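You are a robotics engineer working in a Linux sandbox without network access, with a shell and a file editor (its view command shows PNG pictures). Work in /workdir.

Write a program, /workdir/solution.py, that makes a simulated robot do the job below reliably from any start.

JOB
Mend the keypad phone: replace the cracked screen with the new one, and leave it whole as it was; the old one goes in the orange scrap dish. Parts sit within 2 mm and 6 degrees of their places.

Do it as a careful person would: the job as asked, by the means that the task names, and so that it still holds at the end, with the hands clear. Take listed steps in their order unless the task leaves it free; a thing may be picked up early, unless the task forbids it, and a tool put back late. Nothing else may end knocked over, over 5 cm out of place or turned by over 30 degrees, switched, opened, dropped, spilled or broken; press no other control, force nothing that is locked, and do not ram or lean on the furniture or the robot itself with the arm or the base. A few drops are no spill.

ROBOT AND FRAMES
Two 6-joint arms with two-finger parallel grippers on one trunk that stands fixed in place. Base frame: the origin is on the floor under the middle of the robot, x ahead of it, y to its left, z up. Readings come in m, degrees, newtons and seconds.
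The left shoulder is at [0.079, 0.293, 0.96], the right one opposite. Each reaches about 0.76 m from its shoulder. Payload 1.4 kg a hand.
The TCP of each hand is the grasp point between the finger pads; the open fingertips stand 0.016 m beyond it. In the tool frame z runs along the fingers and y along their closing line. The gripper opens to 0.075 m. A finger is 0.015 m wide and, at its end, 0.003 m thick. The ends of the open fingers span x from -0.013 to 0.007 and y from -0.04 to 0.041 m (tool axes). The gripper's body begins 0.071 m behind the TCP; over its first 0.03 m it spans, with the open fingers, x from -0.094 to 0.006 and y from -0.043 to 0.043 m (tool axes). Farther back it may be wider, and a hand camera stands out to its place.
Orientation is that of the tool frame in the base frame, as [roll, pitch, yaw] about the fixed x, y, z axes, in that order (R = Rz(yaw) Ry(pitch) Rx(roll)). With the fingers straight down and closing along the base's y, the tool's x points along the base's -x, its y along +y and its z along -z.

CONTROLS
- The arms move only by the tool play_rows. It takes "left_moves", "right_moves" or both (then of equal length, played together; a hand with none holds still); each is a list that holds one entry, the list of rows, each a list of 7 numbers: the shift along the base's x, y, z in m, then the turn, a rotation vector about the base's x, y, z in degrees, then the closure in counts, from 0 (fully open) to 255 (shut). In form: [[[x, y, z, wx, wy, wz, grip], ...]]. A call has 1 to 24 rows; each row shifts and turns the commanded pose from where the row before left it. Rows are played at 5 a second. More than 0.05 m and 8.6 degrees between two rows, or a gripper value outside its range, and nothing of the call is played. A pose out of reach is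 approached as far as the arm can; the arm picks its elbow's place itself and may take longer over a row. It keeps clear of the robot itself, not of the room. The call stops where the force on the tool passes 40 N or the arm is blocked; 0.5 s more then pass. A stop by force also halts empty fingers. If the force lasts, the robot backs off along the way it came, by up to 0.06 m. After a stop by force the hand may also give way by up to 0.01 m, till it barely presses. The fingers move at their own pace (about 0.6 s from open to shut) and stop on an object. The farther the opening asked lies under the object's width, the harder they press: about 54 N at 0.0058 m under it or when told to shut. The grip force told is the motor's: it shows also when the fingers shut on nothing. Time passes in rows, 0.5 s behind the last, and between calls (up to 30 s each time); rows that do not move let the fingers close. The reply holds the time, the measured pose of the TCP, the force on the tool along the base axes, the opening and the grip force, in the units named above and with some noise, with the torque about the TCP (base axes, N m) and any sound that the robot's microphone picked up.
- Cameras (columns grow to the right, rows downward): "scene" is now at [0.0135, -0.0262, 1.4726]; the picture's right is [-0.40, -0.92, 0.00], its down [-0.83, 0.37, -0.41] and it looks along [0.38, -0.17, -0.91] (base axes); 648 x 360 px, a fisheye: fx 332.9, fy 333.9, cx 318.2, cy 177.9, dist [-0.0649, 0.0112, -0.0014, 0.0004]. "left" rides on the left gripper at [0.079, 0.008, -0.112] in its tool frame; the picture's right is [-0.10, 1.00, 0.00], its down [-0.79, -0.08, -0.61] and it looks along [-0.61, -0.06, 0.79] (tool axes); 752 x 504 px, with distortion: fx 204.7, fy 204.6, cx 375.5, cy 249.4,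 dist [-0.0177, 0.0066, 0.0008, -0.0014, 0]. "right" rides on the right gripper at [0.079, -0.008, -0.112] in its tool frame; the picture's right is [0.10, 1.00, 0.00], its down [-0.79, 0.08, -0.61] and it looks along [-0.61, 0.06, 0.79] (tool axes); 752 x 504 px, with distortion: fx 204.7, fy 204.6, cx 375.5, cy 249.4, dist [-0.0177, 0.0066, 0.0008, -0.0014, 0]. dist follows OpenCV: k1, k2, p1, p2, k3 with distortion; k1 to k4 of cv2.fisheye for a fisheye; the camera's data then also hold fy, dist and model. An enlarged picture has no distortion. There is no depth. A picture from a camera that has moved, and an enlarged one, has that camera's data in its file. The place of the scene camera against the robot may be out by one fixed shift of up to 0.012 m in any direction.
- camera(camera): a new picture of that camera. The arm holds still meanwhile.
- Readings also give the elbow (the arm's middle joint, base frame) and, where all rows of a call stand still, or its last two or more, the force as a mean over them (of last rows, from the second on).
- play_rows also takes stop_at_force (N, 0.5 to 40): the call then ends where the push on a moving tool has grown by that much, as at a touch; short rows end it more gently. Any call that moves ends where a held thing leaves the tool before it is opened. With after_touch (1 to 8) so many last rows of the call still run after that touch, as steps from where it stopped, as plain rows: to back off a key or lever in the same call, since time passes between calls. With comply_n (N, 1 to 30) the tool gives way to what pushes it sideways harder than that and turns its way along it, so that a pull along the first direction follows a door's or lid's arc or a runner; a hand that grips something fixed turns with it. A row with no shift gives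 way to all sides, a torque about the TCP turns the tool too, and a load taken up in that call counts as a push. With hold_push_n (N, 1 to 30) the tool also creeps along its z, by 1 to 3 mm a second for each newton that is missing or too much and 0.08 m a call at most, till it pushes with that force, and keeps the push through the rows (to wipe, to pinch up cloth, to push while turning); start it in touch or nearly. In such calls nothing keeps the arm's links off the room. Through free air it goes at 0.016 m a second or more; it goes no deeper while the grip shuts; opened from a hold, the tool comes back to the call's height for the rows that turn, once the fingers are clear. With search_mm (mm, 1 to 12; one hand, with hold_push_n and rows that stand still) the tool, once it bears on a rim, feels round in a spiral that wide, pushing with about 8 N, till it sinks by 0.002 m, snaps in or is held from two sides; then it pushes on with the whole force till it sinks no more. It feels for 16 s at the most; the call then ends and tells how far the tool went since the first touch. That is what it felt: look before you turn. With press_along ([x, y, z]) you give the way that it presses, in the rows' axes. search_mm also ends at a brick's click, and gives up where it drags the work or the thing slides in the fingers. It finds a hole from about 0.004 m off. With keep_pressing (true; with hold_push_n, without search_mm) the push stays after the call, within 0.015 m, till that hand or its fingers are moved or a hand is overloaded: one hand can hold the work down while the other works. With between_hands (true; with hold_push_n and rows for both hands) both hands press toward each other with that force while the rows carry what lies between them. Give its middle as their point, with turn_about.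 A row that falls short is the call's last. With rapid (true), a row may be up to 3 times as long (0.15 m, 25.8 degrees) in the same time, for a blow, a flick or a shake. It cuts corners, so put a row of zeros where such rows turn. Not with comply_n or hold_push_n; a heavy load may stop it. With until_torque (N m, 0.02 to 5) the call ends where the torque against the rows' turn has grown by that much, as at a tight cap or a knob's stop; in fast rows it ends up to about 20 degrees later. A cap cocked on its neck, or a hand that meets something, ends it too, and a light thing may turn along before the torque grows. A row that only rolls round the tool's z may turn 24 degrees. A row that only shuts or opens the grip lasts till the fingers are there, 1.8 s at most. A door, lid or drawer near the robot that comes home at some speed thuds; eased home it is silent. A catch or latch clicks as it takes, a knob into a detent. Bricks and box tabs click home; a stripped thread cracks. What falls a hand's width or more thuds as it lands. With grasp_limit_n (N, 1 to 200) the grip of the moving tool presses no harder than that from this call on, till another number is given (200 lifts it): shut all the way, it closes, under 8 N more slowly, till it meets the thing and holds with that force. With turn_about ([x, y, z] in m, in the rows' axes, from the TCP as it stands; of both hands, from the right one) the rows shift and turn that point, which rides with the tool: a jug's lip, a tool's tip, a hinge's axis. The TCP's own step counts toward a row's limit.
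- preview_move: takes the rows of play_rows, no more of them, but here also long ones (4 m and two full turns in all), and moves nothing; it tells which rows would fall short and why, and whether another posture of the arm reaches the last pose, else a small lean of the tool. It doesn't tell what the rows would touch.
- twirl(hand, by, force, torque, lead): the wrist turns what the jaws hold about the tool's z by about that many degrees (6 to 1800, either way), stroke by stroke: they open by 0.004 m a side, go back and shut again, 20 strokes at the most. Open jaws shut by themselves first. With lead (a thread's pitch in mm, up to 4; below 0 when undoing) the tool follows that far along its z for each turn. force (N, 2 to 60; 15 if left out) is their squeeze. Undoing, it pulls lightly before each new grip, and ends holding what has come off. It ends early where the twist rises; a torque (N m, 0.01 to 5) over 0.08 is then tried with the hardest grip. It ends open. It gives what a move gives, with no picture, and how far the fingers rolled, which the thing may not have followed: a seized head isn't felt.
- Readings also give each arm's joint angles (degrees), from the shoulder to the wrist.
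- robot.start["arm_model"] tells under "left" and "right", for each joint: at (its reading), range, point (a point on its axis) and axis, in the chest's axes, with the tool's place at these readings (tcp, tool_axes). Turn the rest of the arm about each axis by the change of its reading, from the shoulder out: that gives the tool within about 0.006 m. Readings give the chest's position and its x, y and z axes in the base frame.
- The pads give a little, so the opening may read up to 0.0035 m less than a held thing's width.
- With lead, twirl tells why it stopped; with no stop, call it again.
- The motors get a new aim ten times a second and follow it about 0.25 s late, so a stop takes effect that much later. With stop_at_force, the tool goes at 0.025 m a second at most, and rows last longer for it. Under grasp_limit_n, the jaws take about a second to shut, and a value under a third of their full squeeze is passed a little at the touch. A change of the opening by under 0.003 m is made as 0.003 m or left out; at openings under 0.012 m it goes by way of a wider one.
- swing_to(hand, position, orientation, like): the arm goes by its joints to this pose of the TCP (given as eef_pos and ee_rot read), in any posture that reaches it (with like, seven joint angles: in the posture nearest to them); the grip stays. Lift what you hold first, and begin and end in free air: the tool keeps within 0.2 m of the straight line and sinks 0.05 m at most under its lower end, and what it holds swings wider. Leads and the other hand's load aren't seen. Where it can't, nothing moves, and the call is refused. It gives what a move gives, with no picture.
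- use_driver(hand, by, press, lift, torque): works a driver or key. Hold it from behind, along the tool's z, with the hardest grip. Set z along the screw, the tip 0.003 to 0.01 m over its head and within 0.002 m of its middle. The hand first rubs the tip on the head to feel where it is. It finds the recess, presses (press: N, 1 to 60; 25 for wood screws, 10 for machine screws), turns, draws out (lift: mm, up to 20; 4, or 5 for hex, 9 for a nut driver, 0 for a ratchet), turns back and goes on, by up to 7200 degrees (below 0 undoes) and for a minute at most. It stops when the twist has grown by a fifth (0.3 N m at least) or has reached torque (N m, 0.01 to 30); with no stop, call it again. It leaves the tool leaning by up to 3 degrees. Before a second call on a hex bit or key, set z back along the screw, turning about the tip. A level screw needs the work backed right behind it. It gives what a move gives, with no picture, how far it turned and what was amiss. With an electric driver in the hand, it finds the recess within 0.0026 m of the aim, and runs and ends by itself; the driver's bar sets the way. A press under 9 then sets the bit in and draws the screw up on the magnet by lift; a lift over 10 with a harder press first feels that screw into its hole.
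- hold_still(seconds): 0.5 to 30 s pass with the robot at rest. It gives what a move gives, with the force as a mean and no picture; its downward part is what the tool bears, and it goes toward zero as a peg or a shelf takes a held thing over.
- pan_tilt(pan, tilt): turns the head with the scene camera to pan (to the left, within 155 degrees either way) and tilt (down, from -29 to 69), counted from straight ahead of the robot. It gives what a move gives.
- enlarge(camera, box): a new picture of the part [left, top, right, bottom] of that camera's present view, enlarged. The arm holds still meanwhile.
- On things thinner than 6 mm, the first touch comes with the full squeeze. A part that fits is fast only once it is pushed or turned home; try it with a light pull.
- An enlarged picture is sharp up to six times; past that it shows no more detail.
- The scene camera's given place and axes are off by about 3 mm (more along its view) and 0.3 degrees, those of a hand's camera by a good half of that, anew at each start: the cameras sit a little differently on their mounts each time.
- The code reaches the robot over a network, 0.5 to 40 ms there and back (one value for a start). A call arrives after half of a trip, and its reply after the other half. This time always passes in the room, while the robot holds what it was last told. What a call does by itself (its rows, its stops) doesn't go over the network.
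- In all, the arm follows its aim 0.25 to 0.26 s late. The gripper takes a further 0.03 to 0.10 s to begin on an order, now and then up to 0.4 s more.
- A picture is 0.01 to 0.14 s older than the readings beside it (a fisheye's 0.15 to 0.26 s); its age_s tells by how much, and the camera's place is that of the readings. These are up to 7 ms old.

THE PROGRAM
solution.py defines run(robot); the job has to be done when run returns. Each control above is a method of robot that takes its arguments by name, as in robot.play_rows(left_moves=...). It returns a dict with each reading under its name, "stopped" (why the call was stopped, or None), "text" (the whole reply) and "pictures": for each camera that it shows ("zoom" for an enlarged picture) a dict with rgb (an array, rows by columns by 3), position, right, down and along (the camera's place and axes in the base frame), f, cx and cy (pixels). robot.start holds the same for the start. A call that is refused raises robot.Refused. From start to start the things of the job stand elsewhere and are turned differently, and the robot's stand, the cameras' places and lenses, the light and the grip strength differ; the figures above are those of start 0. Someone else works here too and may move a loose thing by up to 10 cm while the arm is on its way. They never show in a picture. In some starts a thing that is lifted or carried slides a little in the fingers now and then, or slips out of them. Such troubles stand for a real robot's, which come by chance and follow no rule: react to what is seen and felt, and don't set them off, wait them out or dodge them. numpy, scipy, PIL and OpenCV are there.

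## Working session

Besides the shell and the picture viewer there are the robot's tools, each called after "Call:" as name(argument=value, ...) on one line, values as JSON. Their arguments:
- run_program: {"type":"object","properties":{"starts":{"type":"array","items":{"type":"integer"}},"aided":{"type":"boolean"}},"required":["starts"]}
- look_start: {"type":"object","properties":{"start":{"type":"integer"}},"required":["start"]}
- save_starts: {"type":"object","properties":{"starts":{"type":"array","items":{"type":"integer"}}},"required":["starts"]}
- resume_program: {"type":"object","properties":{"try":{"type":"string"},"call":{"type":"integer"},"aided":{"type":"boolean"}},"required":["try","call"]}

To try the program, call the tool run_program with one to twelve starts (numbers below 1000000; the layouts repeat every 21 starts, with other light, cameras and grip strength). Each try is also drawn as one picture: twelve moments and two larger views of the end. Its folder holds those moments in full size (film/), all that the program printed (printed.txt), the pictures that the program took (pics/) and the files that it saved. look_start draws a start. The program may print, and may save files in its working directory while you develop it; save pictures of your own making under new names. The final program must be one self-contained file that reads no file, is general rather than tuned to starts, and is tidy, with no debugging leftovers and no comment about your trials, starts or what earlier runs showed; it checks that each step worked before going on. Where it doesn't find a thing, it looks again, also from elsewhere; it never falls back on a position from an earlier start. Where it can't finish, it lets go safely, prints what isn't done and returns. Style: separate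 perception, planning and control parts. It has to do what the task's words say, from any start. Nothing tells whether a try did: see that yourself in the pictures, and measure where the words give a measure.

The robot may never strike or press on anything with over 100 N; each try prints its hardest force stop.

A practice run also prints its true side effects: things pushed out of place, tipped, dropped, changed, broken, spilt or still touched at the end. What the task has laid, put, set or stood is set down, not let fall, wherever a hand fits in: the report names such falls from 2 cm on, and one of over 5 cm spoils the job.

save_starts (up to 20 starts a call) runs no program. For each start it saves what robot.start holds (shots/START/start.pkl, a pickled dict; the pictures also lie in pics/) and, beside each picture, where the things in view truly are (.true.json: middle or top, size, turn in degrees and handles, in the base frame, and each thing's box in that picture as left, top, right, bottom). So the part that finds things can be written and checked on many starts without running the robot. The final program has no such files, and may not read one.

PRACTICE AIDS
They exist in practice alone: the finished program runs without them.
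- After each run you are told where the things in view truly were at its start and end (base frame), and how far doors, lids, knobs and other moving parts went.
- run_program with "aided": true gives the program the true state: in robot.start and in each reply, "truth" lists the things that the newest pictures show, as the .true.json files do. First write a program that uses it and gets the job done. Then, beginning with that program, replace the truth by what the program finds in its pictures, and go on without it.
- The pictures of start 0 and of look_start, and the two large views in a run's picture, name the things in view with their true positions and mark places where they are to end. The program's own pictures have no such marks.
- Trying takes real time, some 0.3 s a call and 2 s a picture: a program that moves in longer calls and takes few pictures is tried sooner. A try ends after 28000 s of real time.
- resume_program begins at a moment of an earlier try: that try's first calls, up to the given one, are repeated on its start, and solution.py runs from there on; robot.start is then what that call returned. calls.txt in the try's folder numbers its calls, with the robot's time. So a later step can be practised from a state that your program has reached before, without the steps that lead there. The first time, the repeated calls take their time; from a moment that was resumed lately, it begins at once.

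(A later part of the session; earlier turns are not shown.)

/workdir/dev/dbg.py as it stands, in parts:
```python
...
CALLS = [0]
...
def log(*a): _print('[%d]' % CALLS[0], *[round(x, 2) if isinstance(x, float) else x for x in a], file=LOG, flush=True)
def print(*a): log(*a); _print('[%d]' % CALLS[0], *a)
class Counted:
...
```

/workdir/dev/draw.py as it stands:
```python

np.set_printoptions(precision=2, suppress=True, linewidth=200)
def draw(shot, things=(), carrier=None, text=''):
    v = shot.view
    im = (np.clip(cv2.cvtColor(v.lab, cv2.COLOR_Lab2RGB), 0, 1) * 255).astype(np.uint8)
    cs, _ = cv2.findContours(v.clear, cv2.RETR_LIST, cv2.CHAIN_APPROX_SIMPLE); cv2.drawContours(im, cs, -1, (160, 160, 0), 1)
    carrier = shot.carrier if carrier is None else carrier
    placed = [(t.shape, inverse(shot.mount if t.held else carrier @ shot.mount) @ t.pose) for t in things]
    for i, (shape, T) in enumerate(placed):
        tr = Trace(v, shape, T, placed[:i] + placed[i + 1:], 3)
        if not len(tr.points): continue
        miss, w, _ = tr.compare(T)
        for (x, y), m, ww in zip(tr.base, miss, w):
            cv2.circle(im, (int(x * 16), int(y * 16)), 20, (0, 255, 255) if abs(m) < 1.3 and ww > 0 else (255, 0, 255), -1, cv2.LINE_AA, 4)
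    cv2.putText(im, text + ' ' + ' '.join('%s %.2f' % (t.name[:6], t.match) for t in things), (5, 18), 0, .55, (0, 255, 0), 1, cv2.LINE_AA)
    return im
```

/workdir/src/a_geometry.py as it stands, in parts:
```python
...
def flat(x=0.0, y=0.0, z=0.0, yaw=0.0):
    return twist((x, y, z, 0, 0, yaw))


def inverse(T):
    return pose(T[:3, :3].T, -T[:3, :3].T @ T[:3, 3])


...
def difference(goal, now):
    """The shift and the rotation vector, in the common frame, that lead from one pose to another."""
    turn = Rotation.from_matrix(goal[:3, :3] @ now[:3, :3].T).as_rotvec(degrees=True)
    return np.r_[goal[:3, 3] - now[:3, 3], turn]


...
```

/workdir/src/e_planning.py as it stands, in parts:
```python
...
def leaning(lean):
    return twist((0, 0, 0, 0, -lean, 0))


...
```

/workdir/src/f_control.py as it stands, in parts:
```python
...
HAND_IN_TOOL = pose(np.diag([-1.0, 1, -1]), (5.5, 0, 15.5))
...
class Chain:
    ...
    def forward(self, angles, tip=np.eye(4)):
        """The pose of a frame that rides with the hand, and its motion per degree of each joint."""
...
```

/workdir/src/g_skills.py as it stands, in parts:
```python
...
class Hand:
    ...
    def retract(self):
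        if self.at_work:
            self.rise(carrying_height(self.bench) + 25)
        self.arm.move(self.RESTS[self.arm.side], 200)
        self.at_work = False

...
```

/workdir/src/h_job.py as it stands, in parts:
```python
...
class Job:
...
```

```bash
cd /workdir; cat src/g_skills.py
```

```text
# ======================================================================================
# Control: what a hand can do
# ======================================================================================


class Hand:
    """Picks, carries, sets down and inserts parts with one arm, guided by its camera."""

    RESTS = {"left": flat(260, 360, 1015) @ leaning(8), "right": flat(260, -300, 1015) @ leaning(8)}

    def __init__(self, robot, side, bench):
        self.arm, self.bench, self.held = Arm(robot, side), bench, None
        self.at_work = self.calibrated = False

    @property
    def load(self):
        """The pose of the held part in the hand's frame."""
        return self.bench.things[self.held].pose

    def can_bring(self, place):
        """Whether the arm reaches a place with the grip that it has, or with a new one."""
        if self.held:
            return least_bend(self.arm.chain, [place @ inverse(self.load)], 0) > 30
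        return reaches(self.arm.chain, [place])

    # ---- getting about

    def rise(self, height):
        if self.arm.hand[2, 3] < height - 3:
            self.arm.move(raised(self.arm.hand, height - self.arm.hand[2, 3]), 60)

    def retract(self):
        if self.at_work:
            self.rise(carrying_height(self.bench) + 25)
        self.arm.move(self.RESTS[self.arm.side], 200)
        self.at_work = False

    def come_in(self, place):
        """Come in high over a place and learn from the phone where the hand truly is."""
        self.arm.move(with_lean(self.arm.chain, flat(*place[:2, 3], self.bench.vise[2, 3] + 100)), 200)
        self.bench.sight_phone(self.arm, span=40)
        self.at_work = True

    def travel(self, goal):
        """Take the hand to a pose, by a way that clears the things on the bench."""
        arm, height = self.arm, carrying_height(self.bench)
        if self.held:
            lowest = apply(goal @ self.load, PARTS[self.held].shape.corners)[:, 2].min()
            height += max(goal[2, 3] - lowest, 0)
        else:
            height += 10
        if not within(difference(goal, arm.hand), (12, 12, np.inf, 10, 10, 10)):
            self.rise(height)
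            if goal[2, 3] < height - 3:
                arm.move(raised(goal, height - goal[2, 3]))
        arm.move(goal)

    def align(self, goal, tip, tolerance):
        if not within(self.arm.error(goal, tip), tolerance):
            self.arm.settle(goal, tip, tolerance)

    def calibrate(self):
        self.travel(with_lean(self.arm.chain, self.bench.things["mat"].pose @ flat(-80, 10, 45)))
        self.bench.sight(self.arm, "mat")
        self.bench.calibrate(self.arm)
        self.calibrated = True

    # ---- taking a part

    def approach(self, name, onward):
        """Hover over a part. Returns the grip on it that also suits the places where it is to go."""
        arm, bench = self.arm, self.bench
        for _ in range(3):
            grip = grip_on(PARTS[name], best_lean(arm.chain, [bench.things[name].pose, *onward]))
            self.travel(raised(bench.things[name].pose @ grip, 28))
            bench.sight(arm, name)
            if within(arm.error(raised(bench.things[name].pose, 28), inverse(grip)), 12):
                break
        return grip

    def pick(self, name, onward):
        arm, bench, part = self.arm, self.bench, PARTS[name]
        in_pocket = part.shape is SCREEN and name in bench.seated
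        by_touch = in_pocket or not self.calibrated
        gape = part.width + (3 if in_pocket else 9)
        over = flat(z=part.shape.solids[0, 2, 1] - np.mean(part.bite) + 3)
        arm.jaws(gape)
        grip = self.approach(name, onward)
        tip = inverse(grip)
        for _ in range(5):
            arm.move(bench.things[name].pose @ over @ grip, 40)
            bench.sight(arm, name, span=0)
            goal = bench.things[name].pose
            if by_touch:
                self.align(goal @ over, tip, (1.5, 0.6, 1.5, 0.7, 2, 1.5))
                arm.creep(goal, tip, (1, 0.3, 0.6, 0.7, 2, 1.5))
                arm.shift_aim(arm.bearing(goal, tip, 1.5))
            else:
                self.align(goal, tip, (1.5, 1.2, 0.5, 0.7, 2, 1.5))
                arm.relax()
            arm.jaws(0, part.squeeze)
            if self.feels(name):
                gripped = bench.sight_grip(arm, name)
                bite = inverse(gripped.pose)[2, 3]
                log("grip", name, arm.opening, bite, offset_from(goal, arm.hand)[2], gripped.match)
                if part.bite[0] < bite < part.bite[1] or not self.calibrated:
                    return self.lift(gripped)
            arm.jaws(gape)
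        raise Missed(f"the jaws got no good grip on the {name}")

    def feels(self, name):
        return -2.5 < self.arm.opening - PARTS[name].width < 0.7

    def lift(self, gripped):
        """Pull ever harder until the gripped part comes up."""
        arm, bench, name, start = self.arm, self.bench, gripped.name, self.arm.hand
        self.held, bench.things[name] = name, gripped
        if name in bench.seated:
            bench.seated.remove(name)
        for force in (0.1, 2, 4, 7, 11, 16):
            arm.shift_aim(arm.bearing(raised(start, 14), np.eye(4), -force))
            if arm.hand[2, 3] > start[2, 3] + 8:
                return bench.sight_load(arm, name)
        raise Missed(f"the {name} does not come up")

    # ---- putting it down

    def release(self):
        """Open the jaws, and note the part as lying where the hand last had it."""
        things, name = self.bench.things, self.held
        things[name] = replace(things[name], pose=self.arm.hand @ self.load, held=False)
        self.held = None
        self.arm.jaws(PARTS[name].width + 7)

    def let_go(self):
        arm, name = self.arm, self.held
        arm.relax()
        self.release()
        arm.move(raised(arm.hand, 22), 40)
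        self.bench.sight(arm, name, span=8)

    def hold_over(self, place, height):
        self.travel(raised(place, height) @ inverse(self.load))

    def set_down(self, place):
        """Lower the held part until something bears it, and let go."""
        arm, name = self.arm, self.held
        self.hold_over(place, 12)
        self.bench.sight_load(arm, name)
        self.align(raised(place, 8), self.load, (2, 2, 4, 1.5, 1.5, 2))
        arm.creep(place, self.load, (1, 1, 1, 1, 1, 1))
        for depth in (0, 5, 10):
            arm.shift_aim(arm.bearing(raised(place, -depth), self.load, 2.5))
            error = arm.error(place, self.load)
            log("touch", name, error)
            if error[2] > 9:
                raise Missed(f"something is in the way of the {name}")
            if error[2] > -depth - 2.5:
                return self.let_go()
        raise Missed(f"nothing bears the {name}")

    def abandon(self):
        """Lower the held part onto whatever is under it, and let go."""
        place = self.arm.hand @ self.load
        while place[2, 3] > self.bench.vise[2, 3] - 10 and self.arm.error(place, self.load)[2] < 4:
            place = raised(place, -4)
            self.arm.shift_aim(self.arm.bearing(place, self.load, 1))
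        self.let_go()

    def put_on(self, holder, spot, height, back=0):
        """Set the held part down on a spot of the mat or the dish, after a fresh look at that."""
        things = self.bench.things
        self.hold_over(flat(x=-back) @ things[holder].pose @ spot, height)
        self.bench.sight(self.arm, holder, self.held)
        self.set_down(things[holder].pose @ spot)

    # ---- putting it into the phone

    def seen_error(self, goal, point):
        """How far a picture shows a point of the held part to be from its goal on the phone."""
        self.bench.sight_phone(self.arm, self.held, close_up=self.held)
        error = self.arm.error(goal, self.load @ point)
        log("  seen", error, offset_from(self.load, np.eye(4))[[0, 2, 4]], self.bench.things[self.held].match)
        return error

    def line_up(self, place, point, tolerance):
        """Look and correct until a point of the held part hangs just over a place in the phone."""
        goal = raised(place, PARTS[self.held].entry + 3)
        self.arm.move(goal @ inverse(self.load @ point), 30)
        for _ in range(4):
            if within(self.seen_error(goal, point), tolerance):
                return
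            self.arm.settle(goal, self.load @ point, tolerance)

    def lay_in(self, seat):
        """Dip a corner of the screen into the pocket, slide it up to both walls and bring its near edge down."""
        arm, corner = self.arm, seat @ SCREEN_CORNER
        on_corner, on_edge = corner @ twist((0, 0, 0, 3, -4.5, 0.3)), corner @ twist((0, 0, 0, 0, -4.5, 0.3))
        dipped = flat(1.6, 1.4) @ on_corner
        self.line_up(dipped, SCREEN_CORNER, (1, 0.8, 2, 1, 1.5, 0.4))
        tip = self.load @ SCREEN_CORNER
        arm.creep(raised(dipped, -1), tip, (0.3, 0.3, 0.6, 0.8, 0.8, 0.4))
        arm.shift_aim(arm.bearing(dipped, tip, 0.7), 10)
        arm.shift_aim(arm.bearing(on_corner, tip, 0.8, (-2, -1.2)), 10)
        for push in (2, 3, 4):
            arm.shift_aim(arm.bearing(on_edge, tip, 0.8, (-push, -1)), 10)
            log("slide", push)
            x, y, z, *_ = self.seen_error(corner, SCREEN_CORNER)
            if -1.3 < min(x, y) and max(x, y) < 0.1 and z < 0.9:
                return True
            if min(x, y) < -4:
                break
        return False

    def snap_on(self, seat):
        """Lower the frame or the cover with next to no force and, once it has slipped on, press it home."""
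        arm = self.arm
        self.line_up(seat, np.eye(4), (0.5, 0.4, 2, 0.7, 0.7, 0.35))
        for depth in (0.7, 1.5):
            arm.creep(raised(seat, -depth), self.load, (0.3, 0.3, 0.6, 0.8, 0.8, 0.4))
            log("sink")
            if within(self.seen_error(seat, np.eye(4)), (0.7, 0.7, 2.0, 2, 2, 1.2)):
                return self.press_home(seat)
        return False

    def press_home(self, seat):
        arm = self.arm
        arm.heard = ""
        for force in (5, 10, 14, 17, 20, 23):
            arm.shift_aim(arm.bearing(seat, self.load, force), 20)
            log("press", force, arm.error(seat, self.load), arm.heard)
            if "snap" in arm.heard:
                return True
        return False

    def insert(self):
        """Put the held part into the phone; tells whether it went in."""
        arm, bench, name = self.arm, self.bench, self.held
        seat = bench.vise @ PARTS[name].seat
        self.hold_over(seat, carrying_height(bench) - seat[2, 3])
        bench.sight_phone(arm, name, span=12)
        for _ in range(3):
            if self.snap_on(seat) if PARTS[name].snaps else self.lay_in(seat):
                self.let_go()
                return bench.take_as_seated(arm, name)
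            arm.relax()
            arm.move(raised(arm.hand, 4), 20)
        return False
```

```bash
cd /workdir; cat src/h_job.py; cat dev/build.sh dev/res.sh dev/dbg.py
```

```text
# ======================================================================================
# The job
# ======================================================================================

class Job:
    def __init__(self, robot):
        self.bench = Bench(robot)
        self.left, self.right = Hand(robot, "left", self.bench), Hand(robot, "right", self.bench)
        self.hand = self.left
        self.steps = [
            ("find the things", self.survey),
            ("check the hand's camera", self.calibrate),
            ("take off the cover", lambda: self.park("cover")),
            ("take off the frame", self.rest_frame),
            ("put the cracked screen in the dish", self.scrap_screen),
            ("put in the new screen", lambda: self.put_back("new screen")),
            ("press the frame back on", lambda: self.put_back("frame")),
            ("press the cover back on", lambda: self.put_back("cover")),
        ]

    def survey(self):
        self.left.retract()
        self.right.retract()
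        self.bench.survey()

    def calibrate(self):
        self.use(self.left, self.bench.vise).calibrate()

    def use(self, hand, place):
        """Bring a hand to the bench, with the other one out of its way."""
        if hand is not self.hand:
            self.hand.retract()
        self.hand = hand
        if not hand.at_work:
            hand.come_in(place)
        return hand

    def take(self, hand, name, onward):
        if self.use(hand, self.bench.things[name].pose).held is None:
            hand.pick(name, onward)
        return hand

    def park(self, name, *helpers):
        """Lay a part on the bare table, where the helping hands reach it too."""
        places = free_places(self.bench, name, (0, -45, -90))[:400]
        place = next((place for place in places if all(hand.can_bring(place) for hand in (self.hand, *helpers))), None)
        if place is None:
            raise Missed(f"there is no room for the {name}")
        self.take(self.hand, name, [place]).set_down(place)

    def rest_frame(self):
        place = self.bench.things["mat"].pose @ FRAME_REST
        if self.left.can_bring(place):
            self.take(self.left, "frame", [place]).put_on("mat", FRAME_REST, 28, 70)
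        else:
            self.park("frame")

    def scrap_screen(self):
        """Where the dish is too far for the left hand, the screen changes hands by way of the table."""
        name, things = "cracked screen", self.bench.things
        hand, spot = self.left, spot_in_dish(self.left.arm.chain, things["dish"].pose)
        if spot is None or self.right.held:
            hand, spot = self.right, spot_in_dish(self.right.arm.chain, things["dish"].pose)
            if spot is None:
                raise Missed("the dish is out of reach")
            if not hand.held and (self.left.held or name in self.bench.seated
                                  or not hand.can_bring(things[name].pose)):
                self.use(self.left, self.bench.vise)
                self.park(name, self.right)
        self.take(hand, name, [things["dish"].pose @ spot]).put_on("dish", spot, 35)
        if not self.bench.in_dish(name):
            raise Missed("the cracked screen does not lie in the dish")

    def put_back(self, name):
        """Put a part into the phone. If it does not go in, it is laid aside for a new grip."""
        if not self.take(self.left, name, [self.bench.vise @ PARTS[name].seat]).insert():
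            if self.left.held:
                self.park(name)
            raise Missed(f"the {name} did not go into its place")

    def views_of(self, thing):
        """Wide pictures of a thing's surroundings, from ever new places."""
        bench, hand = self.bench, self.hand
        area = flat(*thing.pose[:2, 3], bench.vise[2, 3])
        if hand.at_work:
            if not hand.held:
                hand.rise(bench.vise[2, 3] + 100)
            yield bench.cameras.from_hand(hand.arm, square(area, 130)), 130
        if not hand.held:
            hand.retract()
        for head in bench.HEAD_POSES[:2]:
            bench.cameras.turn_head(*head)
            yield bench.cameras.from_head(square(area, 160)), 150
        yield bench.cameras.from_head(square(bench.vise, 300)), 290

    def look_for(self, name):
        if not any(self.bench.scan(shot, self.bench.things[name], span)
                   for shot, span in self.views_of(self.bench.things[name])):
            raise Lost(name)

    def recover(self, trouble):
        """Get clear after a mishap and find out how things lie now."""
        hand, bench = self.hand, self.bench
        missing = {trouble.name} & set(bench.things) if isinstance(trouble, Lost) else set()
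        hand.arm.relax()
        if hand.held and not hand.feels(hand.held):
            missing.add(hand.held)
            hand.release()
        if hand.at_work:
            hand.rise(carrying_height(bench))
        for name in missing - {hand.held}:
            self.look_for(name)

    def attempt(self, step):
        """Do a step, starting it anew after each mishap; tells whether it got done."""
        trouble = None
        for _ in range(6):
            try:
                if trouble:
                    self.recover(trouble)
                step()
                return True
            except (Interrupted, Missed) as error:
                trouble = error
                print(f"Trouble: {error}.")
        return False

    def finish(self):
        """Put down what the hand still holds, and take the hand away."""
        hand = self.hand
        self.attempt(lambda: hand.held and self.park(hand.held))
        self.attempt(lambda: hand.held and hand.abandon())
        self.attempt(hand.retract)

    def run(self):
        todo = list(self.steps)
        while todo and self.attempt(todo[0][1]):
            todo.pop(0)
        self.finish()
        print("Not done: " + "; ".join(text for text, _ in todo) + "." if todo else "The phone is mended.")


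def run(robot):
    Job(robot).run()
#!/bin/bash
# usage: build.sh [extra files...]
cd /workdir; cat src/*.py "$@" > solution.py
#!/bin/bash
# usage: res.sh run state [script]
cd /workdir; echo "STATE='$(cat runs/$1/state$2.txt)'" > /tmp/state.py; dev/build.sh dev/draw.py dev/dbg.py /tmp/state.py $3

import pickle, time, base64, zlib
np.set_printoptions(precision=2, suppress=True, linewidth=200)
CALLS = [0]
LOG = open('log.txt', 'w')
_print = print
def log(*a): _print('[%d]' % CALLS[0], *[round(x, 2) if isinstance(x, float) else x for x in a], file=LOG, flush=True)
def print(*a): log(*a); _print('[%d]' % CALLS[0], *a)
class Counted:
    def __init__(s, robot): s._r = robot; s.start = robot.start; s.Refused = robot.Refused; s.last = robot.start
    def __getattr__(s, n):
        f = getattr(s._r, n)
        def g(**k):
            CALLS[0] += 1; s.last = r = f(**k); return r
        return g
SHOTS, META = [], []
def _dump(): _flush(); pickle.dump(META, open('meta.pkl', 'wb'))
_fh, _fd, _fit, _find = Cameras.from_hand, Cameras.from_head, Shot.fit, Shot.find
def _flush():
    while SHOTS:
        sh = SHOTS.pop(0); best = {}
        for t, carrier, T in sh.fits:
            if t.match >= best.get(t.name, (t,))[0].match: best[t.name] = (t, T)
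        META.append(dict(call=sh.call, mount=sh.mount, carrier=sh.carrier, f=sh.view.f, centre=sh.view.centre, clear=np.packbits(sh.view.clear), fits={k: (T, t.match, t.held) for k, (t, T) in best.items()}))
        s2 = Shot(sh.view, np.eye(4)); ths = [replace(t, pose=T, held=False) for t, T in best.values()]
        cv2.imwrite('v%03d.jpg' % sh.call, draw(s2, ths, text=str(sh.call))[:, :, ::-1])
def _new(f):
    def g(*a, **k):
        _flush(); sh = f(*a, **k); sh.fits = []; sh.call = CALLS[0]; SHOTS.append(sh); return sh
    return g
Cameras.from_hand, Cameras.from_head = _new(_fh), _new(_fd)
def _fit2(self, thing, others=(), method=adjust):
    r = _fit(self, thing, others, method)
    if hasattr(self, 'fits'): self.fits.append((r, self.carrier, self.seen(r)))
    return r
Shot.fit = _fit2
def freeze(job):
    bench = job.bench
    d = dict(calls=CALLS[0], steps=job.left_steps, side=job.hand.arm.side, bench=dict(rest={k: v for k, v in bench.__dict__.items() if k not in ('cameras', 'things')}, things={k: (t.pose, t.held, t.match) for k, t in bench.things.items()},
             lenses={k: {a: (b.shape if a == 'rgb' else b) for a, b in v.items()} for k, v in bench.cameras.lenses.items()}),
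             hands=[dict(hand={k: v for k, v in h.__dict__.items() if k not in ('arm', 'bench')}, chain=h.arm.chain.__dict__, friction=h.arm.friction.__dict__, arm={k: v for k, v in h.arm.__dict__.items() if k not in ('robot', 'chain', 'friction')}) for h in (job.left, job.right)])
    open('state%03d.txt' % CALLS[0], 'w').write(base64.b64encode(zlib.compress(pickle.dumps(d))).decode())
def thaw(robot, text):
    d = pickle.loads(zlib.decompress(base64.b64decode(text))); CALLS[0] = d['calls']; b = d['bench']
    new = lambda c, dd: (lambda o: (o.__dict__.update(dd), o)[1])(c.__new__(c))
    lenses = {k: {a: (np.zeros(x) if a == 'rgb' else x) for a, x in v.items()} for k, v in b['lenses'].items()}
    shapes = dict(mat=MAT, dish=DISH, keypad=KEYPAD, **{k: p.shape for k, p in PARTS.items() if k != 'keypad'})
    bench = new(Bench, dict(b['rest'], cameras=new(Cameras, dict(robot=robot, lenses=lenses)),
                            things={k: Thing(k, shapes[k], p, LOOSE, h, m) for k, (p, h, m) in b['things'].items()}))
    hands = {h['arm']['side']: new(Hand, dict(h['hand'], bench=bench, arm=new(Arm, dict(h['arm'], robot=robot, chain=new(Chain, h['chain']), friction=new(Friction, h['friction']))))) for h in d['hands']}
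    g = globals(); B, H = Bench, Hand
    g['Bench'], g['Hand'] = (lambda r: bench), (lambda r, side, b: hands[side])
    job = Job(robot); g['Bench'], g['Hand'] = B, H
    job.hand = hands[d['side']]; job.steps = job.steps[len(job.steps) - d['steps']:]
    return job
def run(robot):
    robot = Counted(robot); job = thaw(robot, STATE) if 'STATE' in globals() else Job(robot)
    def wrap(i, text, f):
        def g(*a):
            job.left_steps = n - i; log('==', text, robot.last.get('time_s'))
            if job.bench.vise is not None: freeze(job)
            return f(*a)
        return g
    n = len(job.steps); job.steps = [(*s[:-1], wrap(i, s[0], s[-1])) for i, s in enumerate(job.steps)]
    try: job.run()
    finally: _dump(); log('cpu', time.process_time())
```

```bash
cd /workdir; ls runs/042_start19 | head -80; cat runs/042_start19/log.txt; sed -n 85,135p runs/042_start19/calls.txt | cut -c1-260
```

```text
calls.txt
film
film.png
log.txt
meta.pkl
pics
printed.txt
solution.py
state006.txt
state017.txt
state052.txt
state081.txt
state100.txt
state102.txt
state104.txt
state106.txt
state108.txt
v005.jpg
v006.jpg
v008.jpg
v011.jpg
v013.jpg
v015.jpg
v017.jpg
v021.jpg
v023.jpg
v030.jpg
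v033.jpg
v040.jpg
v042.jpg
v045.jpg
v052.jpg
v056.jpg
v058.jpg
v065.jpg
v067.jpg
v070.jpg
v074.jpg
v081.jpg
v085.jpg
v087.jpg
v095.jpg
v097.jpg
[0] == find the things 0.0
[6] == check the hand's camera None
[17] == take off the cover None
[30] grip cover 47.0 0.22 0.71 0.97
[40] grip cover 46.7 4.05 3.92 0.98
[48] touch cover [ 0.57 -0.88  2.14 -0.36 -0.04  0.05]
[52] == take off the frame None
[65] grip frame 42.6 2.94 3.63 0.97
[77] touch frame [ 1.93 -0.33  1.61  0.06 -0.22 -0.11]
[81] == put the cracked screen in the dish None
[95] grip cracked screen 33.0 1.87 1.92 0.74
[99] Trouble: out of reach.
[100] == put the cracked screen in the dish 153.0
[101] Trouble: out of reach.
[102] == put the cracked screen in the dish 156.8
[103] Trouble: out of reach.
[104] == put the cracked screen in the dish 160.4
[105] Trouble: out of reach.
[106] == put the cracked screen in the dish 164.3
[107] Trouble: out of reach.
[108] == put the cracked screen in the dish 167.9
[109] Trouble: out of reach.
[110] Trouble: out of reach.
[112] Trouble: out of reach.
[114] Trouble: out of reach.
[116] Trouble: out of reach.
[118] Trouble: out of reach.
[120] Trouble: out of reach.
[121] Trouble: out of reach.
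[123] Trouble: out of reach.
[125] Trouble: out of reach.
[127] Trouble: out of reach.
[129] Trouble: out of reach.
[131] Trouble: out of reach.
[133] Not done: put the cracked screen in the dish; put in the new screen; press the frame back on; press the cover back on.
[133] cpu 28.7
85 127.4 s enlarge
86 130.2 s play_rows
87 130.3 s enlarge
88 132.5 s play_rows
89 134.2 s play_rows
90 135.9 s play_rows
91 137.6 s play_rows
92 142.9 s play_rows
93 144.3 s play_rows
94 145.3 s play_rows
95 145.3 s enlarge
96 147.6 s play_rows
97 147.6 s enlarge
98 151.2 s play_rows
99 152.1 s play_rows
100 153.0 s play_rows
101 155.9 s play_rows
102 156.8 s play_rows
103 159.5 s play_rows
104 160.4 s play_rows
105 163.3 s play_rows
106 164.3 s play_rows
107 167.0 s play_rows
108 167.9 s play_rows
109 170.6 s play_rows
110 171.8 s play_rows
111 172.7 s play_rows
112 173.8 s play_rows
113 174.7 s play_rows
114 175.8 s play_rows
115 176.7 s play_rows
116 177.9 s play_rows
117 178.8 s play_rows
118 179.8 s play_rows
119 180.8 s play_rows
120 181.9 s play_rows
121 182.8 s play_rows
122 183.7 s play_rows
123 184.4 s play_rows
124 185.3 s play_rows
125 186.7 s play_rows
126 187.6 s play_rows
127 188.5 s play_rows
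128 189.4 s play_rows
129 190.2 s play_rows
130 191.1 s play_rows
131 192.2 s play_rows
132 193.9 s play_rows
133 198.5 s play_rows
```

```bash
cd /workdir; cat > dev/e11.py <<'EOF'

_ga = Counted.__getattr__
def _ga2(s, n):
    g = _ga(s, n)
    def h(**k):
        r = g(**k)
        if n == 'play_rows' and (r['stopped'] or 'reach' in r['text']):
            log('ROWS', {a: (np.array(b).round(4).tolist() if 'moves' in a else b) for a, b in k.items()})
            log('TEXT', r['text'])
            if CALLS[0] > 101: raise SystemExit
        return r
    return h
Counted.__getattr__ = _ga2
EOF
dev/res.sh 042_start19 081 dev/e11.py
```

```text
(no output)
```

Call:
resume_program(try="042_start19", call=81)

```text
start 19: the program ran to its end; ended at 157 s after 22 calls; force stops 0; side effects: keypad cracked is still touched; picture: runs/048_start19/film.png
truly, at the start (base frame, m): new screen middle [0.435, 0.05, 0.766], turned -93.0 degrees; keypad middle [0.388, -0.05, 0.786], turned -90.0 degrees; screen frame middle [0.415, -0.05, 0.783], turned -90.0 degrees; front cover middle [0.415, -0.05, 0.784], turned -90.0 degrees; cracked screen middle [0.442, -0.05, 0.783], turned -90.0 degrees; orange scrap dish top [0.435, -0.234, 0.754], turned -71.0 degrees; screen rest middle [0.379, 0.087, 0.757], turned -93.0 degrees; kitchen scale tare button middle [0.534, 0.015, 0.769], slid to -0.0 (shut 0.0, open 0.002); scrap dish middle [0.435, -0.234, 0.76], turned -71.0 degrees; kitchen scale middle [0.62, 0.07, 0.759], turned -90.0 degrees
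truly, at the end (base frame, m): new screen middle [0.435, 0.05, 0.766], turned -93.0 degrees; keypad middle [0.386, 0.118, 0.769], turned -93.0 degrees; screen frame middle [0.413, 0.117, 0.766], turned -93.0 degrees; front cover middle [0.362, -0.146, 0.754], turned -90.0 degrees; cracked screen middle [0.294, -0.041, 0.79], turned -90.0 degrees; orange scrap dish top [0.435, -0.234, 0.754], turned -71.0 degrees; screen rest middle [0.379, 0.087, 0.757], turned -93.0 degrees; scrap dish middle [0.435, -0.234, 0.76], turned -71.0 degrees; kitchen scale tare button middle [0.534, 0.015, 0.769], slid to -0.0 (shut 0.0, open 0.002); kitchen scale middle [0.62, 0.07, 0.759], turned -90.0 degrees
truly, parts that move: kitchen scale tare button slides from 0 (shut) to 2 (open) mm: -0 at the start, -0 to -0 on the way, -0 at the end; tweezer leg turns from 0 (shut) to 3 (open) degrees: -0 at the start, -0 to -0 on the way, -0 at the end
[95] Trouble: out of reach.
[98] Trouble: out of reach.
[100] Trouble: out of reach.
```

```bash
cd /workdir; cat runs/048_start19/log.txt | cut -c1-2500
```

```text
[81] == put the cracked screen in the dish 116.1
[91] grip cracked screen 33.0 1.91 1.98 0.76
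[95] ROWS {'left_moves': [[[0.0006, 0.0017, -0.0079, 0.42, 0.48, 0.04, 255.0], [-0.0, 0.0005, -0.0085, 0.09, -0.09, 0.11, 255.0], [-0.0, 0.0005, -0.0087, 0.09, -0.1, 0.11, 255.0], [-0.0001, 0.0005, -0.0062, 0.06, -0.06, 0.07, 255.0], [0.0, 0.0002, -0.0029, 0.03, -0.03, 0.04, 255.0], [-0.0, 0.0, -0.0005, 0.01, -0.01, 0.01, 255.0]]]}
[95] TEXT time_s: 143.0
left_eef_pos: [0.2923, -0.0344, 0.8035]
left_ee_rot: [178.3, 25.5, 177.1]
left_force: [-0.7, 3.7, 2.0]
left_torque: [-0.12, 0.36, -0.03]
left_opening: 0.033
left_gripper_force: 15.9
left_joint angles: [59.3, 33.0, 0.0, 103.7, 30.1, 112.0, 54.2]
left_elbow: [0.1438, 0.1591, 1.1811]
left hand out of reach, approached as far as the arm can: row 2 (row 2: the arm would meet the robot's body; short by 0.006 m and 0.0 degrees)
right_eef_pos: [0.2622, -0.2999, 1.0298]
right_ee_rot: [-180.0, 8.0, 179.9]
right_force: [1.5, -0.4, 0.7]
right_torque: [0.0, 0.04, -0.05]
right_opening: 0.075
right_gripper_force: 0.2
right_joint angles: [0.0, -11.8, 0.0, 102.9, 80.9, 90.0, 0.1]
right_elbow: [0.0257, -0.3, 1.2179]
left joints allow a turn about the tool's z of: [150.0, -60.0]
chest position: [-0.0001, 0.0, 0.9601]
chest axes: [[1.0, 0.0, 0.0], [0.0, 1.0, 0.0], [0.0, 0.0, 1.0]]
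head pan, tilt: [10.0, 58.1]
[95] Trouble: out of reach.
[97] == put the cracked screen in the dish 145.7
[98] ROWS {'left_moves': [[[-0.0002, 0.0014, -0.0077, 0.5, 0.05, 0.06, 255.0], [-0.0003, 0.0008, -0.0081, 0.04, -0.09, 0.11, 255.0], [-0.0002, 0.0008, -0.0083, 0.04, -0.09, 0.11, 255.0], [-0.0002, 0.0006, -0.0059, 0.03, -0.06, 0.07, 255.0], [-0.0002, 0.0003, -0.0027, 0.01, -0.03, 0.04, 255.0], [0.0, 0.0001, -0.0005, 0.0, -0.01, 0.01, 255.0]]]}
[98] TEXT time_s: 148.3
left_eef_pos: [0.2921, -0.0358, 0.8052]
left_ee_rot: [178.2, 25.5, 177.1]
left_force: [0.5, -0.3, 0.5]
left_torque: [0.03, 0.03, -0.03]
left_opening: 0.033
left_gripper_force: 16.2
left_joint angles: [59.5, 33.1, 0.0, 103.1, 30.6, 112.1, 54.3]
left_elbow: [0.143, 0.159, 1.1809]
left hand out of reach, approached as far as the arm can: row 2 (row 2: the arm would meet the robot's body; short by 0.009 m and 0.0 degrees)
right_eef_pos: [0.2622, -0.2999, 1.0298]
right_ee_rot: [-180.0, 8.0, 179.9]
right_force: [0.1, 0.1, -0.9]
right_torque: [0.0, 0.03, -0.05]
right_opening: 0.075
right_gripper_force: 0.1
right_joint angles: [0.0, -11.8, 0.0, 102.9, 80.9, 90.0, 0.1]
right_elbow: [0.0257, -0.3, 1.2179]
left joints allow a turn about the tool's z of: [150.0, -60.0]
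chest position: [-0.0001, 0.0, 0.9601]
chest axes: [[1.0, 0.0, 0.0], [0.0, 1.0, 0.0], [0.0, 0.0, 1.0]]
head pan, tilt: [10.0, 58.1]
[98] Trouble: out of reach.
[99] == put the cracked screen in the dish 149.2
[100] ROWS {'left_moves': [[[0.0001, 0.0009, -0.0046, 0.25, -0.06, 0.05, 255.0], [-0.0004, 0.0009, -0.0076, 0.14, -0.04, 0.02, 255.0], [-0.0004, 0.001, -0.0077, 0.14, -0.03, 0.03, 255.0], [-0.0003, 0.0008, -0.0055, 0.1, -0.03, 0.01, 255.0], [-0.0002, 0.0004, -0.0026, 0.05, -0.01, 0.01, 255.0], [0.0, 0.0001, -0.0004, 0.01, -0.01, -0.0, 255.0]]]}
[100] TEXT time_s: 151.8
left_eef_pos: [0.2915, -0.0351, 0.8041]
left_ee_rot: [178.2, 25.5, 177.0]
left_force: [-0.2, 1.9, 0.6]
left_torque: [-0.02, 0.0, -0.02]
left_opening: 0.033
left_gripper_force: 15.9
left_joint angles: [59.5, 33.1, 0.0, 103.3, 30.5, 112.1, 54.3]
left_elbow: [0.143, 0.159, 1.1809]
left hand out of reach, approached as far as the arm can: row 2 (row 2: the arm would meet the robot's body; short by 0.007 m and 0.0 degrees)
right_eef_pos: [0.2622, -0.2999, 1.0298]
right_ee_rot: [-180.0, 8.0, 179.9]
right_force: [-0.1, 0.2, 0.3]
right_torque: [-0.03, 0.0, 0.0]
right_opening: 0.075
right_gripper_force: 0.0
right_joint angles: [0.0, -11.8, 0.0, 102.9, 80.9, 90.0, 0.1]
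right_elbow: [0.0257, -0.3, 1.2179]
left joints allow a turn about the tool's z of: [150.0, -60.0]
chest position: [-0.0001, 0.0, 0.9601]
chest axes: [[1.0, 0.0, 0.0], [0.0, 1.0, 0.0], [0.0, 0.0, 1.0]]
head pan, tilt: [10.0, 58.1]
[100] Trouble: out of reach.
[102] == put the cracked screen in the dish 154.4
[103] ROWS {'left_moves': [[[-0.0005, 0.0016, -0.0079, 0.5, 0.14, 0.03, 255.0], [-0.0004, 0.0004, -0.0075, 0.02, 0.01, 0.06, 255.0], [-0.0003, 0.0003, -0.0076, 0.02, 0.02, 0.07, 255.0], [-0.0003, 0.0003, -0.0054, 0.01, 0.01, 0.04, 255.0], [-0.0001, 0.0002, -0.0026, 0.01, 0.0, 0.03, 255.0], [-0.0, -0.0, -0.0004, 0.0, 0.01, -0.0, 255.0]]]}
[103] TEXT time_s: 157.0
left_eef_pos: [0.2914, -0.0326, 0.8039]
left_ee_rot: [177.7, 25.4, 177.0]
left_force: [3.0, -5.6, 1.0]
left_torque: [0.11, 0.19, 0.16]
left_opening: 0.033
left_gripper_force: 16.4
left_joint angles: [59.4, 33.0, 0.0, 103.6, 30.8, 112.3, 54.4]
left_elbow: [0.143, 0.159, 1.182]
left hand out of reach, approached as far as the arm can: row 2 (row 2: the arm would meet the robot's body; short by 0.008 m and 0.0 degrees)
right_eef_pos: [0.2622, -0.2999, 1.0298]
right_ee_rot: [-180.0, 8.0, 179.9]
right_force: [0.8, 0.8, 0.2]
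right_torque: [-0.07, 0.01, -0.03]
right_opening: 0.075
right_gripper_force: 0.1
right_joint angles: [0.0, -11.8, 0.0, 102.9, 80.9, 90.0, 0.1]
right_elbow: [0.0257, -0.3, 1.2179]
left joints allow a turn about the tool's z of: [150.0, -60.0]
chest position: [-0.0001, 0.0, 0.9601]
chest axes: [[1.0, 0.0, 0.0], [0.0, 1.0, 0.0], [0.0, 0.0, 1.0]]
head pan, tilt: [10.0, 58.1]
[103] cpu 10.44
```

View /workdir/runs/048_start19/film.png

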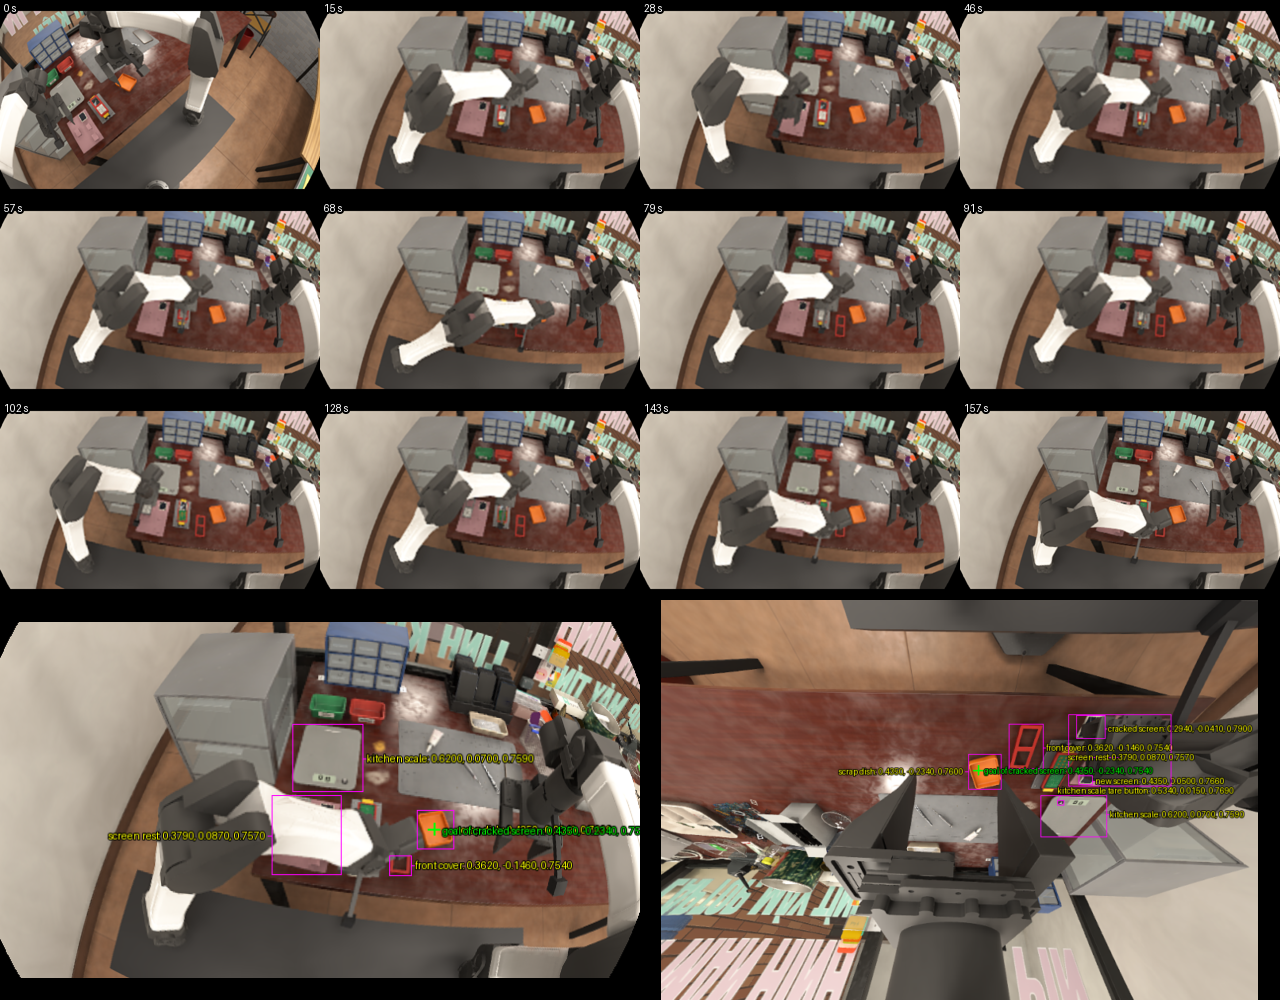

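```bash
cd /workdir; cat > dev/e12.py <<'EOF'

import re
def run(robot):
    job = Job(robot); job.left.retract(); job.right.retract()
    for side in ('left', 'right'):
      arm = getattr(job, side).arm
      for y in (-140, -40, 60, 200):
        if side == 'right': y = -y
        for lean, yaw, z in ((4, 0, 752), (16, 0, 752), (30, 0, 752), (30, 0, 790), (30, 0, 850), (24, -45, 752), (24, 45, 752), (24, -90, 752)):
            xs = np.arange(420, 200, -10)
            aims = [flat(x, y, z, yaw) @ leaning(lean) @ inverse(HAND_IN_TOOL) for x in xs]
            tools = [arm.chain.forward(arm.aim, inverse(HAND_IN_TOOL))[0]] + aims
            rows = [[*(difference(b, a)[:3] / 1000).tolist(), *difference(b, a)[3:].tolist(), 0] for a, b in zip(tools, tools[1:])]
            r = robot.preview_move(**{f'{side}_moves': [rows]})
            log(side, y, lean, yaw, z, [k for k in r if k != 'text'] if (y, lean) == (-140, 4) else '', r['text'][:500])
EOF
dev/build.sh dev/draw.py dev/dbg.py dev/e12.py
```

```text
(no output)
```

Call:
run_program(starts=[19])

```text
start 19: the program ran to its end; ended at 5 s after 66 calls; force stops 0; side effects: none; picture: runs/049_start19/film.png
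truly, at the start (base frame, m): new screen middle [0.435, 0.05, 0.766], turned -93.0 degrees; keypad middle [0.388, -0.05, 0.786], turned -90.0 degrees; screen frame middle [0.415, -0.05, 0.783], turned -90.0 degrees; front cover middle [0.415, -0.05, 0.784], turned -90.0 degrees; cracked screen middle [0.442, -0.05, 0.783], turned -90.0 degrees; orange scrap dish top [0.435, -0.234, 0.754], turned -71.0 degrees; screen rest middle [0.379, 0.087, 0.757], turned -93.0 degrees; kitchen scale tare button middle [0.534, 0.015, 0.769], slid to -0.0 (shut 0.0, open 0.002); scrap dish middle [0.435, -0.234, 0.76], turned -71.0 degrees; kitchen scale middle [0.62, 0.07, 0.759], turned -90.0 degrees
truly, at the end (base frame, m): new screen middle [0.435, 0.05, 0.766], turned -93.0 degrees; keypad middle [0.388, -0.05, 0.786], turned -90.0 degrees; screen frame middle [0.415, -0.05, 0.783], turned -90.0 degrees; front cover middle [0.415, -0.05, 0.784], turned -90.0 degrees; cracked screen middle [0.442, -0.05, 0.783], turned -90.0 degrees; orange scrap dish top [0.435, -0.234, 0.754], turned -71.0 degrees; scrap dish middle [0.435, -0.234, 0.76], turned -71.0 degrees; screen rest middle [0.379, 0.087, 0.757], turned -93.0 degrees
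truly, parts that move: kitchen scale tare button slides from 0 (shut) to 2 (open) mm: -0 at the start, -0 to -0 on the way, -0 at the end
```

```bash
cd /workdir; head -3 runs/049_start19/log.txt; python3 - <<'EOF'
import re
for l in open('/workdir/runs/049_start19/log.txt'):
    if l.startswith('['):
        m = re.findall(r'row (\d+): ([^;)]*)', l)
        print(' '.join(l.split()[1:6]), [(430-10*int(a), b) for a,b in m][:3] or l[30:200].strip())
EOF
```

```text
[0] left -140 4 0 752 ['stopped', 'left hand would fall short', 'pictures'] left hand would fall short: row 1, 2, 3, 4, 5, 6, 7, 8, 9 (row 1: the arm can't take that pose from this posture; short by 0.069 m and 0.0 degrees; another posture of the arm reaches the last pose)
[0] left -140 16 0 752  left hand would fall short: row 1, 2, 3, 4, 14, 15, 16, 17, 18, 19, 20, 21, 22 (row 1: the arm can't take that pose from this posture; short by 0.025 m and 0.0 degrees; no clear posture reaches the last pose from here; it does with the tool turned by [-10.0, 11.0, -3.0] degrees about the base axes)
[0] left -140 30 0 752  left hand would fall short: row 12, 13, 14, 15, 16, 17, 18, 19, 20, 21, 22 (row 12: the arm would meet the robot's body; short by 0.007 m and 0.0 degrees; no clear posture reaches the last pose from here; it does with the tool turned by [0.0, 30.0, 0.0] degrees about the base axes)
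left -140 4 0 752 [(420, "the arm can't take that pose from this posture")]
left -140 16 0 752 [(420, "the arm can't take that pose from this posture")]
left -140 30 0 752 [(310, "the arm would meet the robot's body")]
left -140 30 0 790 [(300, "the arm would meet the robot's body")]
left -140 30 0 850 row is in reach
left -140 24 -45 752 [(260, "the arm would meet the robot's body")]
left -140 24 45 752 [(420, "the arm can't take that pose from this posture")]
left -140 24 -90 752 [(220, "the arm would meet the robot's body")]
left -40 4 0 752 w is in reach
left -40 16 0 752 [(290, "the arm would meet the robot's body")]
left -40 30 0 752 [(310, "the arm would meet the robot's body")]
left -40 30 0 790 [(300, "the arm would meet the robot's body")]
left -40 30 0 850 ow is in reach
left -40 24 -45 752 [(260, "the arm would meet the robot's body")]
left -40 24 45 752 [(270, "the arm would meet the robot's body")]
left -40 24 -90 752 [(220, "the arm would meet the robot's body")]
left 60 4 0 752 is in reach
left 60 16 0 752 [(290, "the arm would meet the robot's body")]
left 60 30 0 752 [(310, "the arm would meet the robot's body")]
left 60 30 0 790 [(300, "the arm would meet the robot's body")]
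left 60 30 0 850 w is in reach
left 60 24 -45 752 [(260, "the arm would meet the robot's body")]
left 60 24 45 752 [(270, "the arm would meet the robot's body")]
left 60 24 -90 752 [(220, "the arm would meet the robot's body")]
left 200 4 0 752 w is in reach
left 200 16 0 752 [(290, "the arm would meet the robot's body")]
left 200 30 0 752 [(310, "the arm would meet the robot's body")]
left 200 30 0 790 [(300, "the arm would meet the robot's body")]
left 200 30 0 850 ow is in reach
left 200 24 -45 752 [(260, "the arm would meet the robot's body")]
left 200 24 45 752 [(270, "the arm would meet the robot's body")]
left 200 24 -90 752 [(220, "the arm would meet the robot's body")]
right 140 4 0 752 [(420, "the arm can't take that pose from this posture")]
right 140 16 0 752 [(420, "the arm can't take that pose from this posture")]
right 140 30 0 752 [(310, "the arm would meet the robot's body")]
right 140 30 0 790 [(300, "the arm would meet the robot's body")]
right 140 30 0 850 row is in reach
right 140 24 -45 752 [(420, 'joint 4 at its end (1 is at the shoulder')]
right 140 24 45 752 [(260, "the arm would meet the robot's body")]
right 140 24 -90 752 [(420, 'joint 6 at its end (1 is at the shoulder')]
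right 40 4 0 752 w is in reach
right 40 16 0 752 [(290, "the arm would meet the robot's body")]
right 40 30 0 752 [(310, "the arm would meet the robot's body")]
right 40 30 0 790 [(300, "the arm would meet the robot's body")]
right 40 30 0 850 ow is in reach
right 40 24 -45 752 [(270, "the arm would meet the robot's body")]
right 40 24 45 752 [(260, "the arm would meet the robot's body")]
right 40 24 -90 752 [(420, 'joint 6 at its end (1 is at the shoulder')]
right -60 4 0 752 ow is in reach
right -60 16 0 752 [(290, "the arm would meet the robot's body")]
right -60 30 0 752 [(310, "the arm would meet the robot's body")]
right -60 30 0 790 [(300, "the arm would meet the robot's body")]
right -60 30 0 850 row is in reach
right -60 24 -45 752 [(270, "the arm would meet the robot's body")]
right -60 24 45 752 [(260, "the arm would meet the robot's body")]
right -60 24 -90 752 [(420, 'joint 6 at its end (1 is at the shoulder')]
right -200 4 0 752 row is in reach
right -200 16 0 752 [(290, "the arm would meet the robot's body")]
right -200 30 0 752 [(310, "the arm would meet the robot's body")]
right -200 30 0 790 [(300, "the arm would meet the robot's body")]
right -200 30 0 850 row is in reach
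right -200 24 -45 752 [(270, "the arm would meet the robot's body")]
right -200 24 45 752 [(260, "the arm would meet the robot's body")]
right -200 24 -90 752 [(310, 'joint 6 at its end (1 is at the shoulder')]
```

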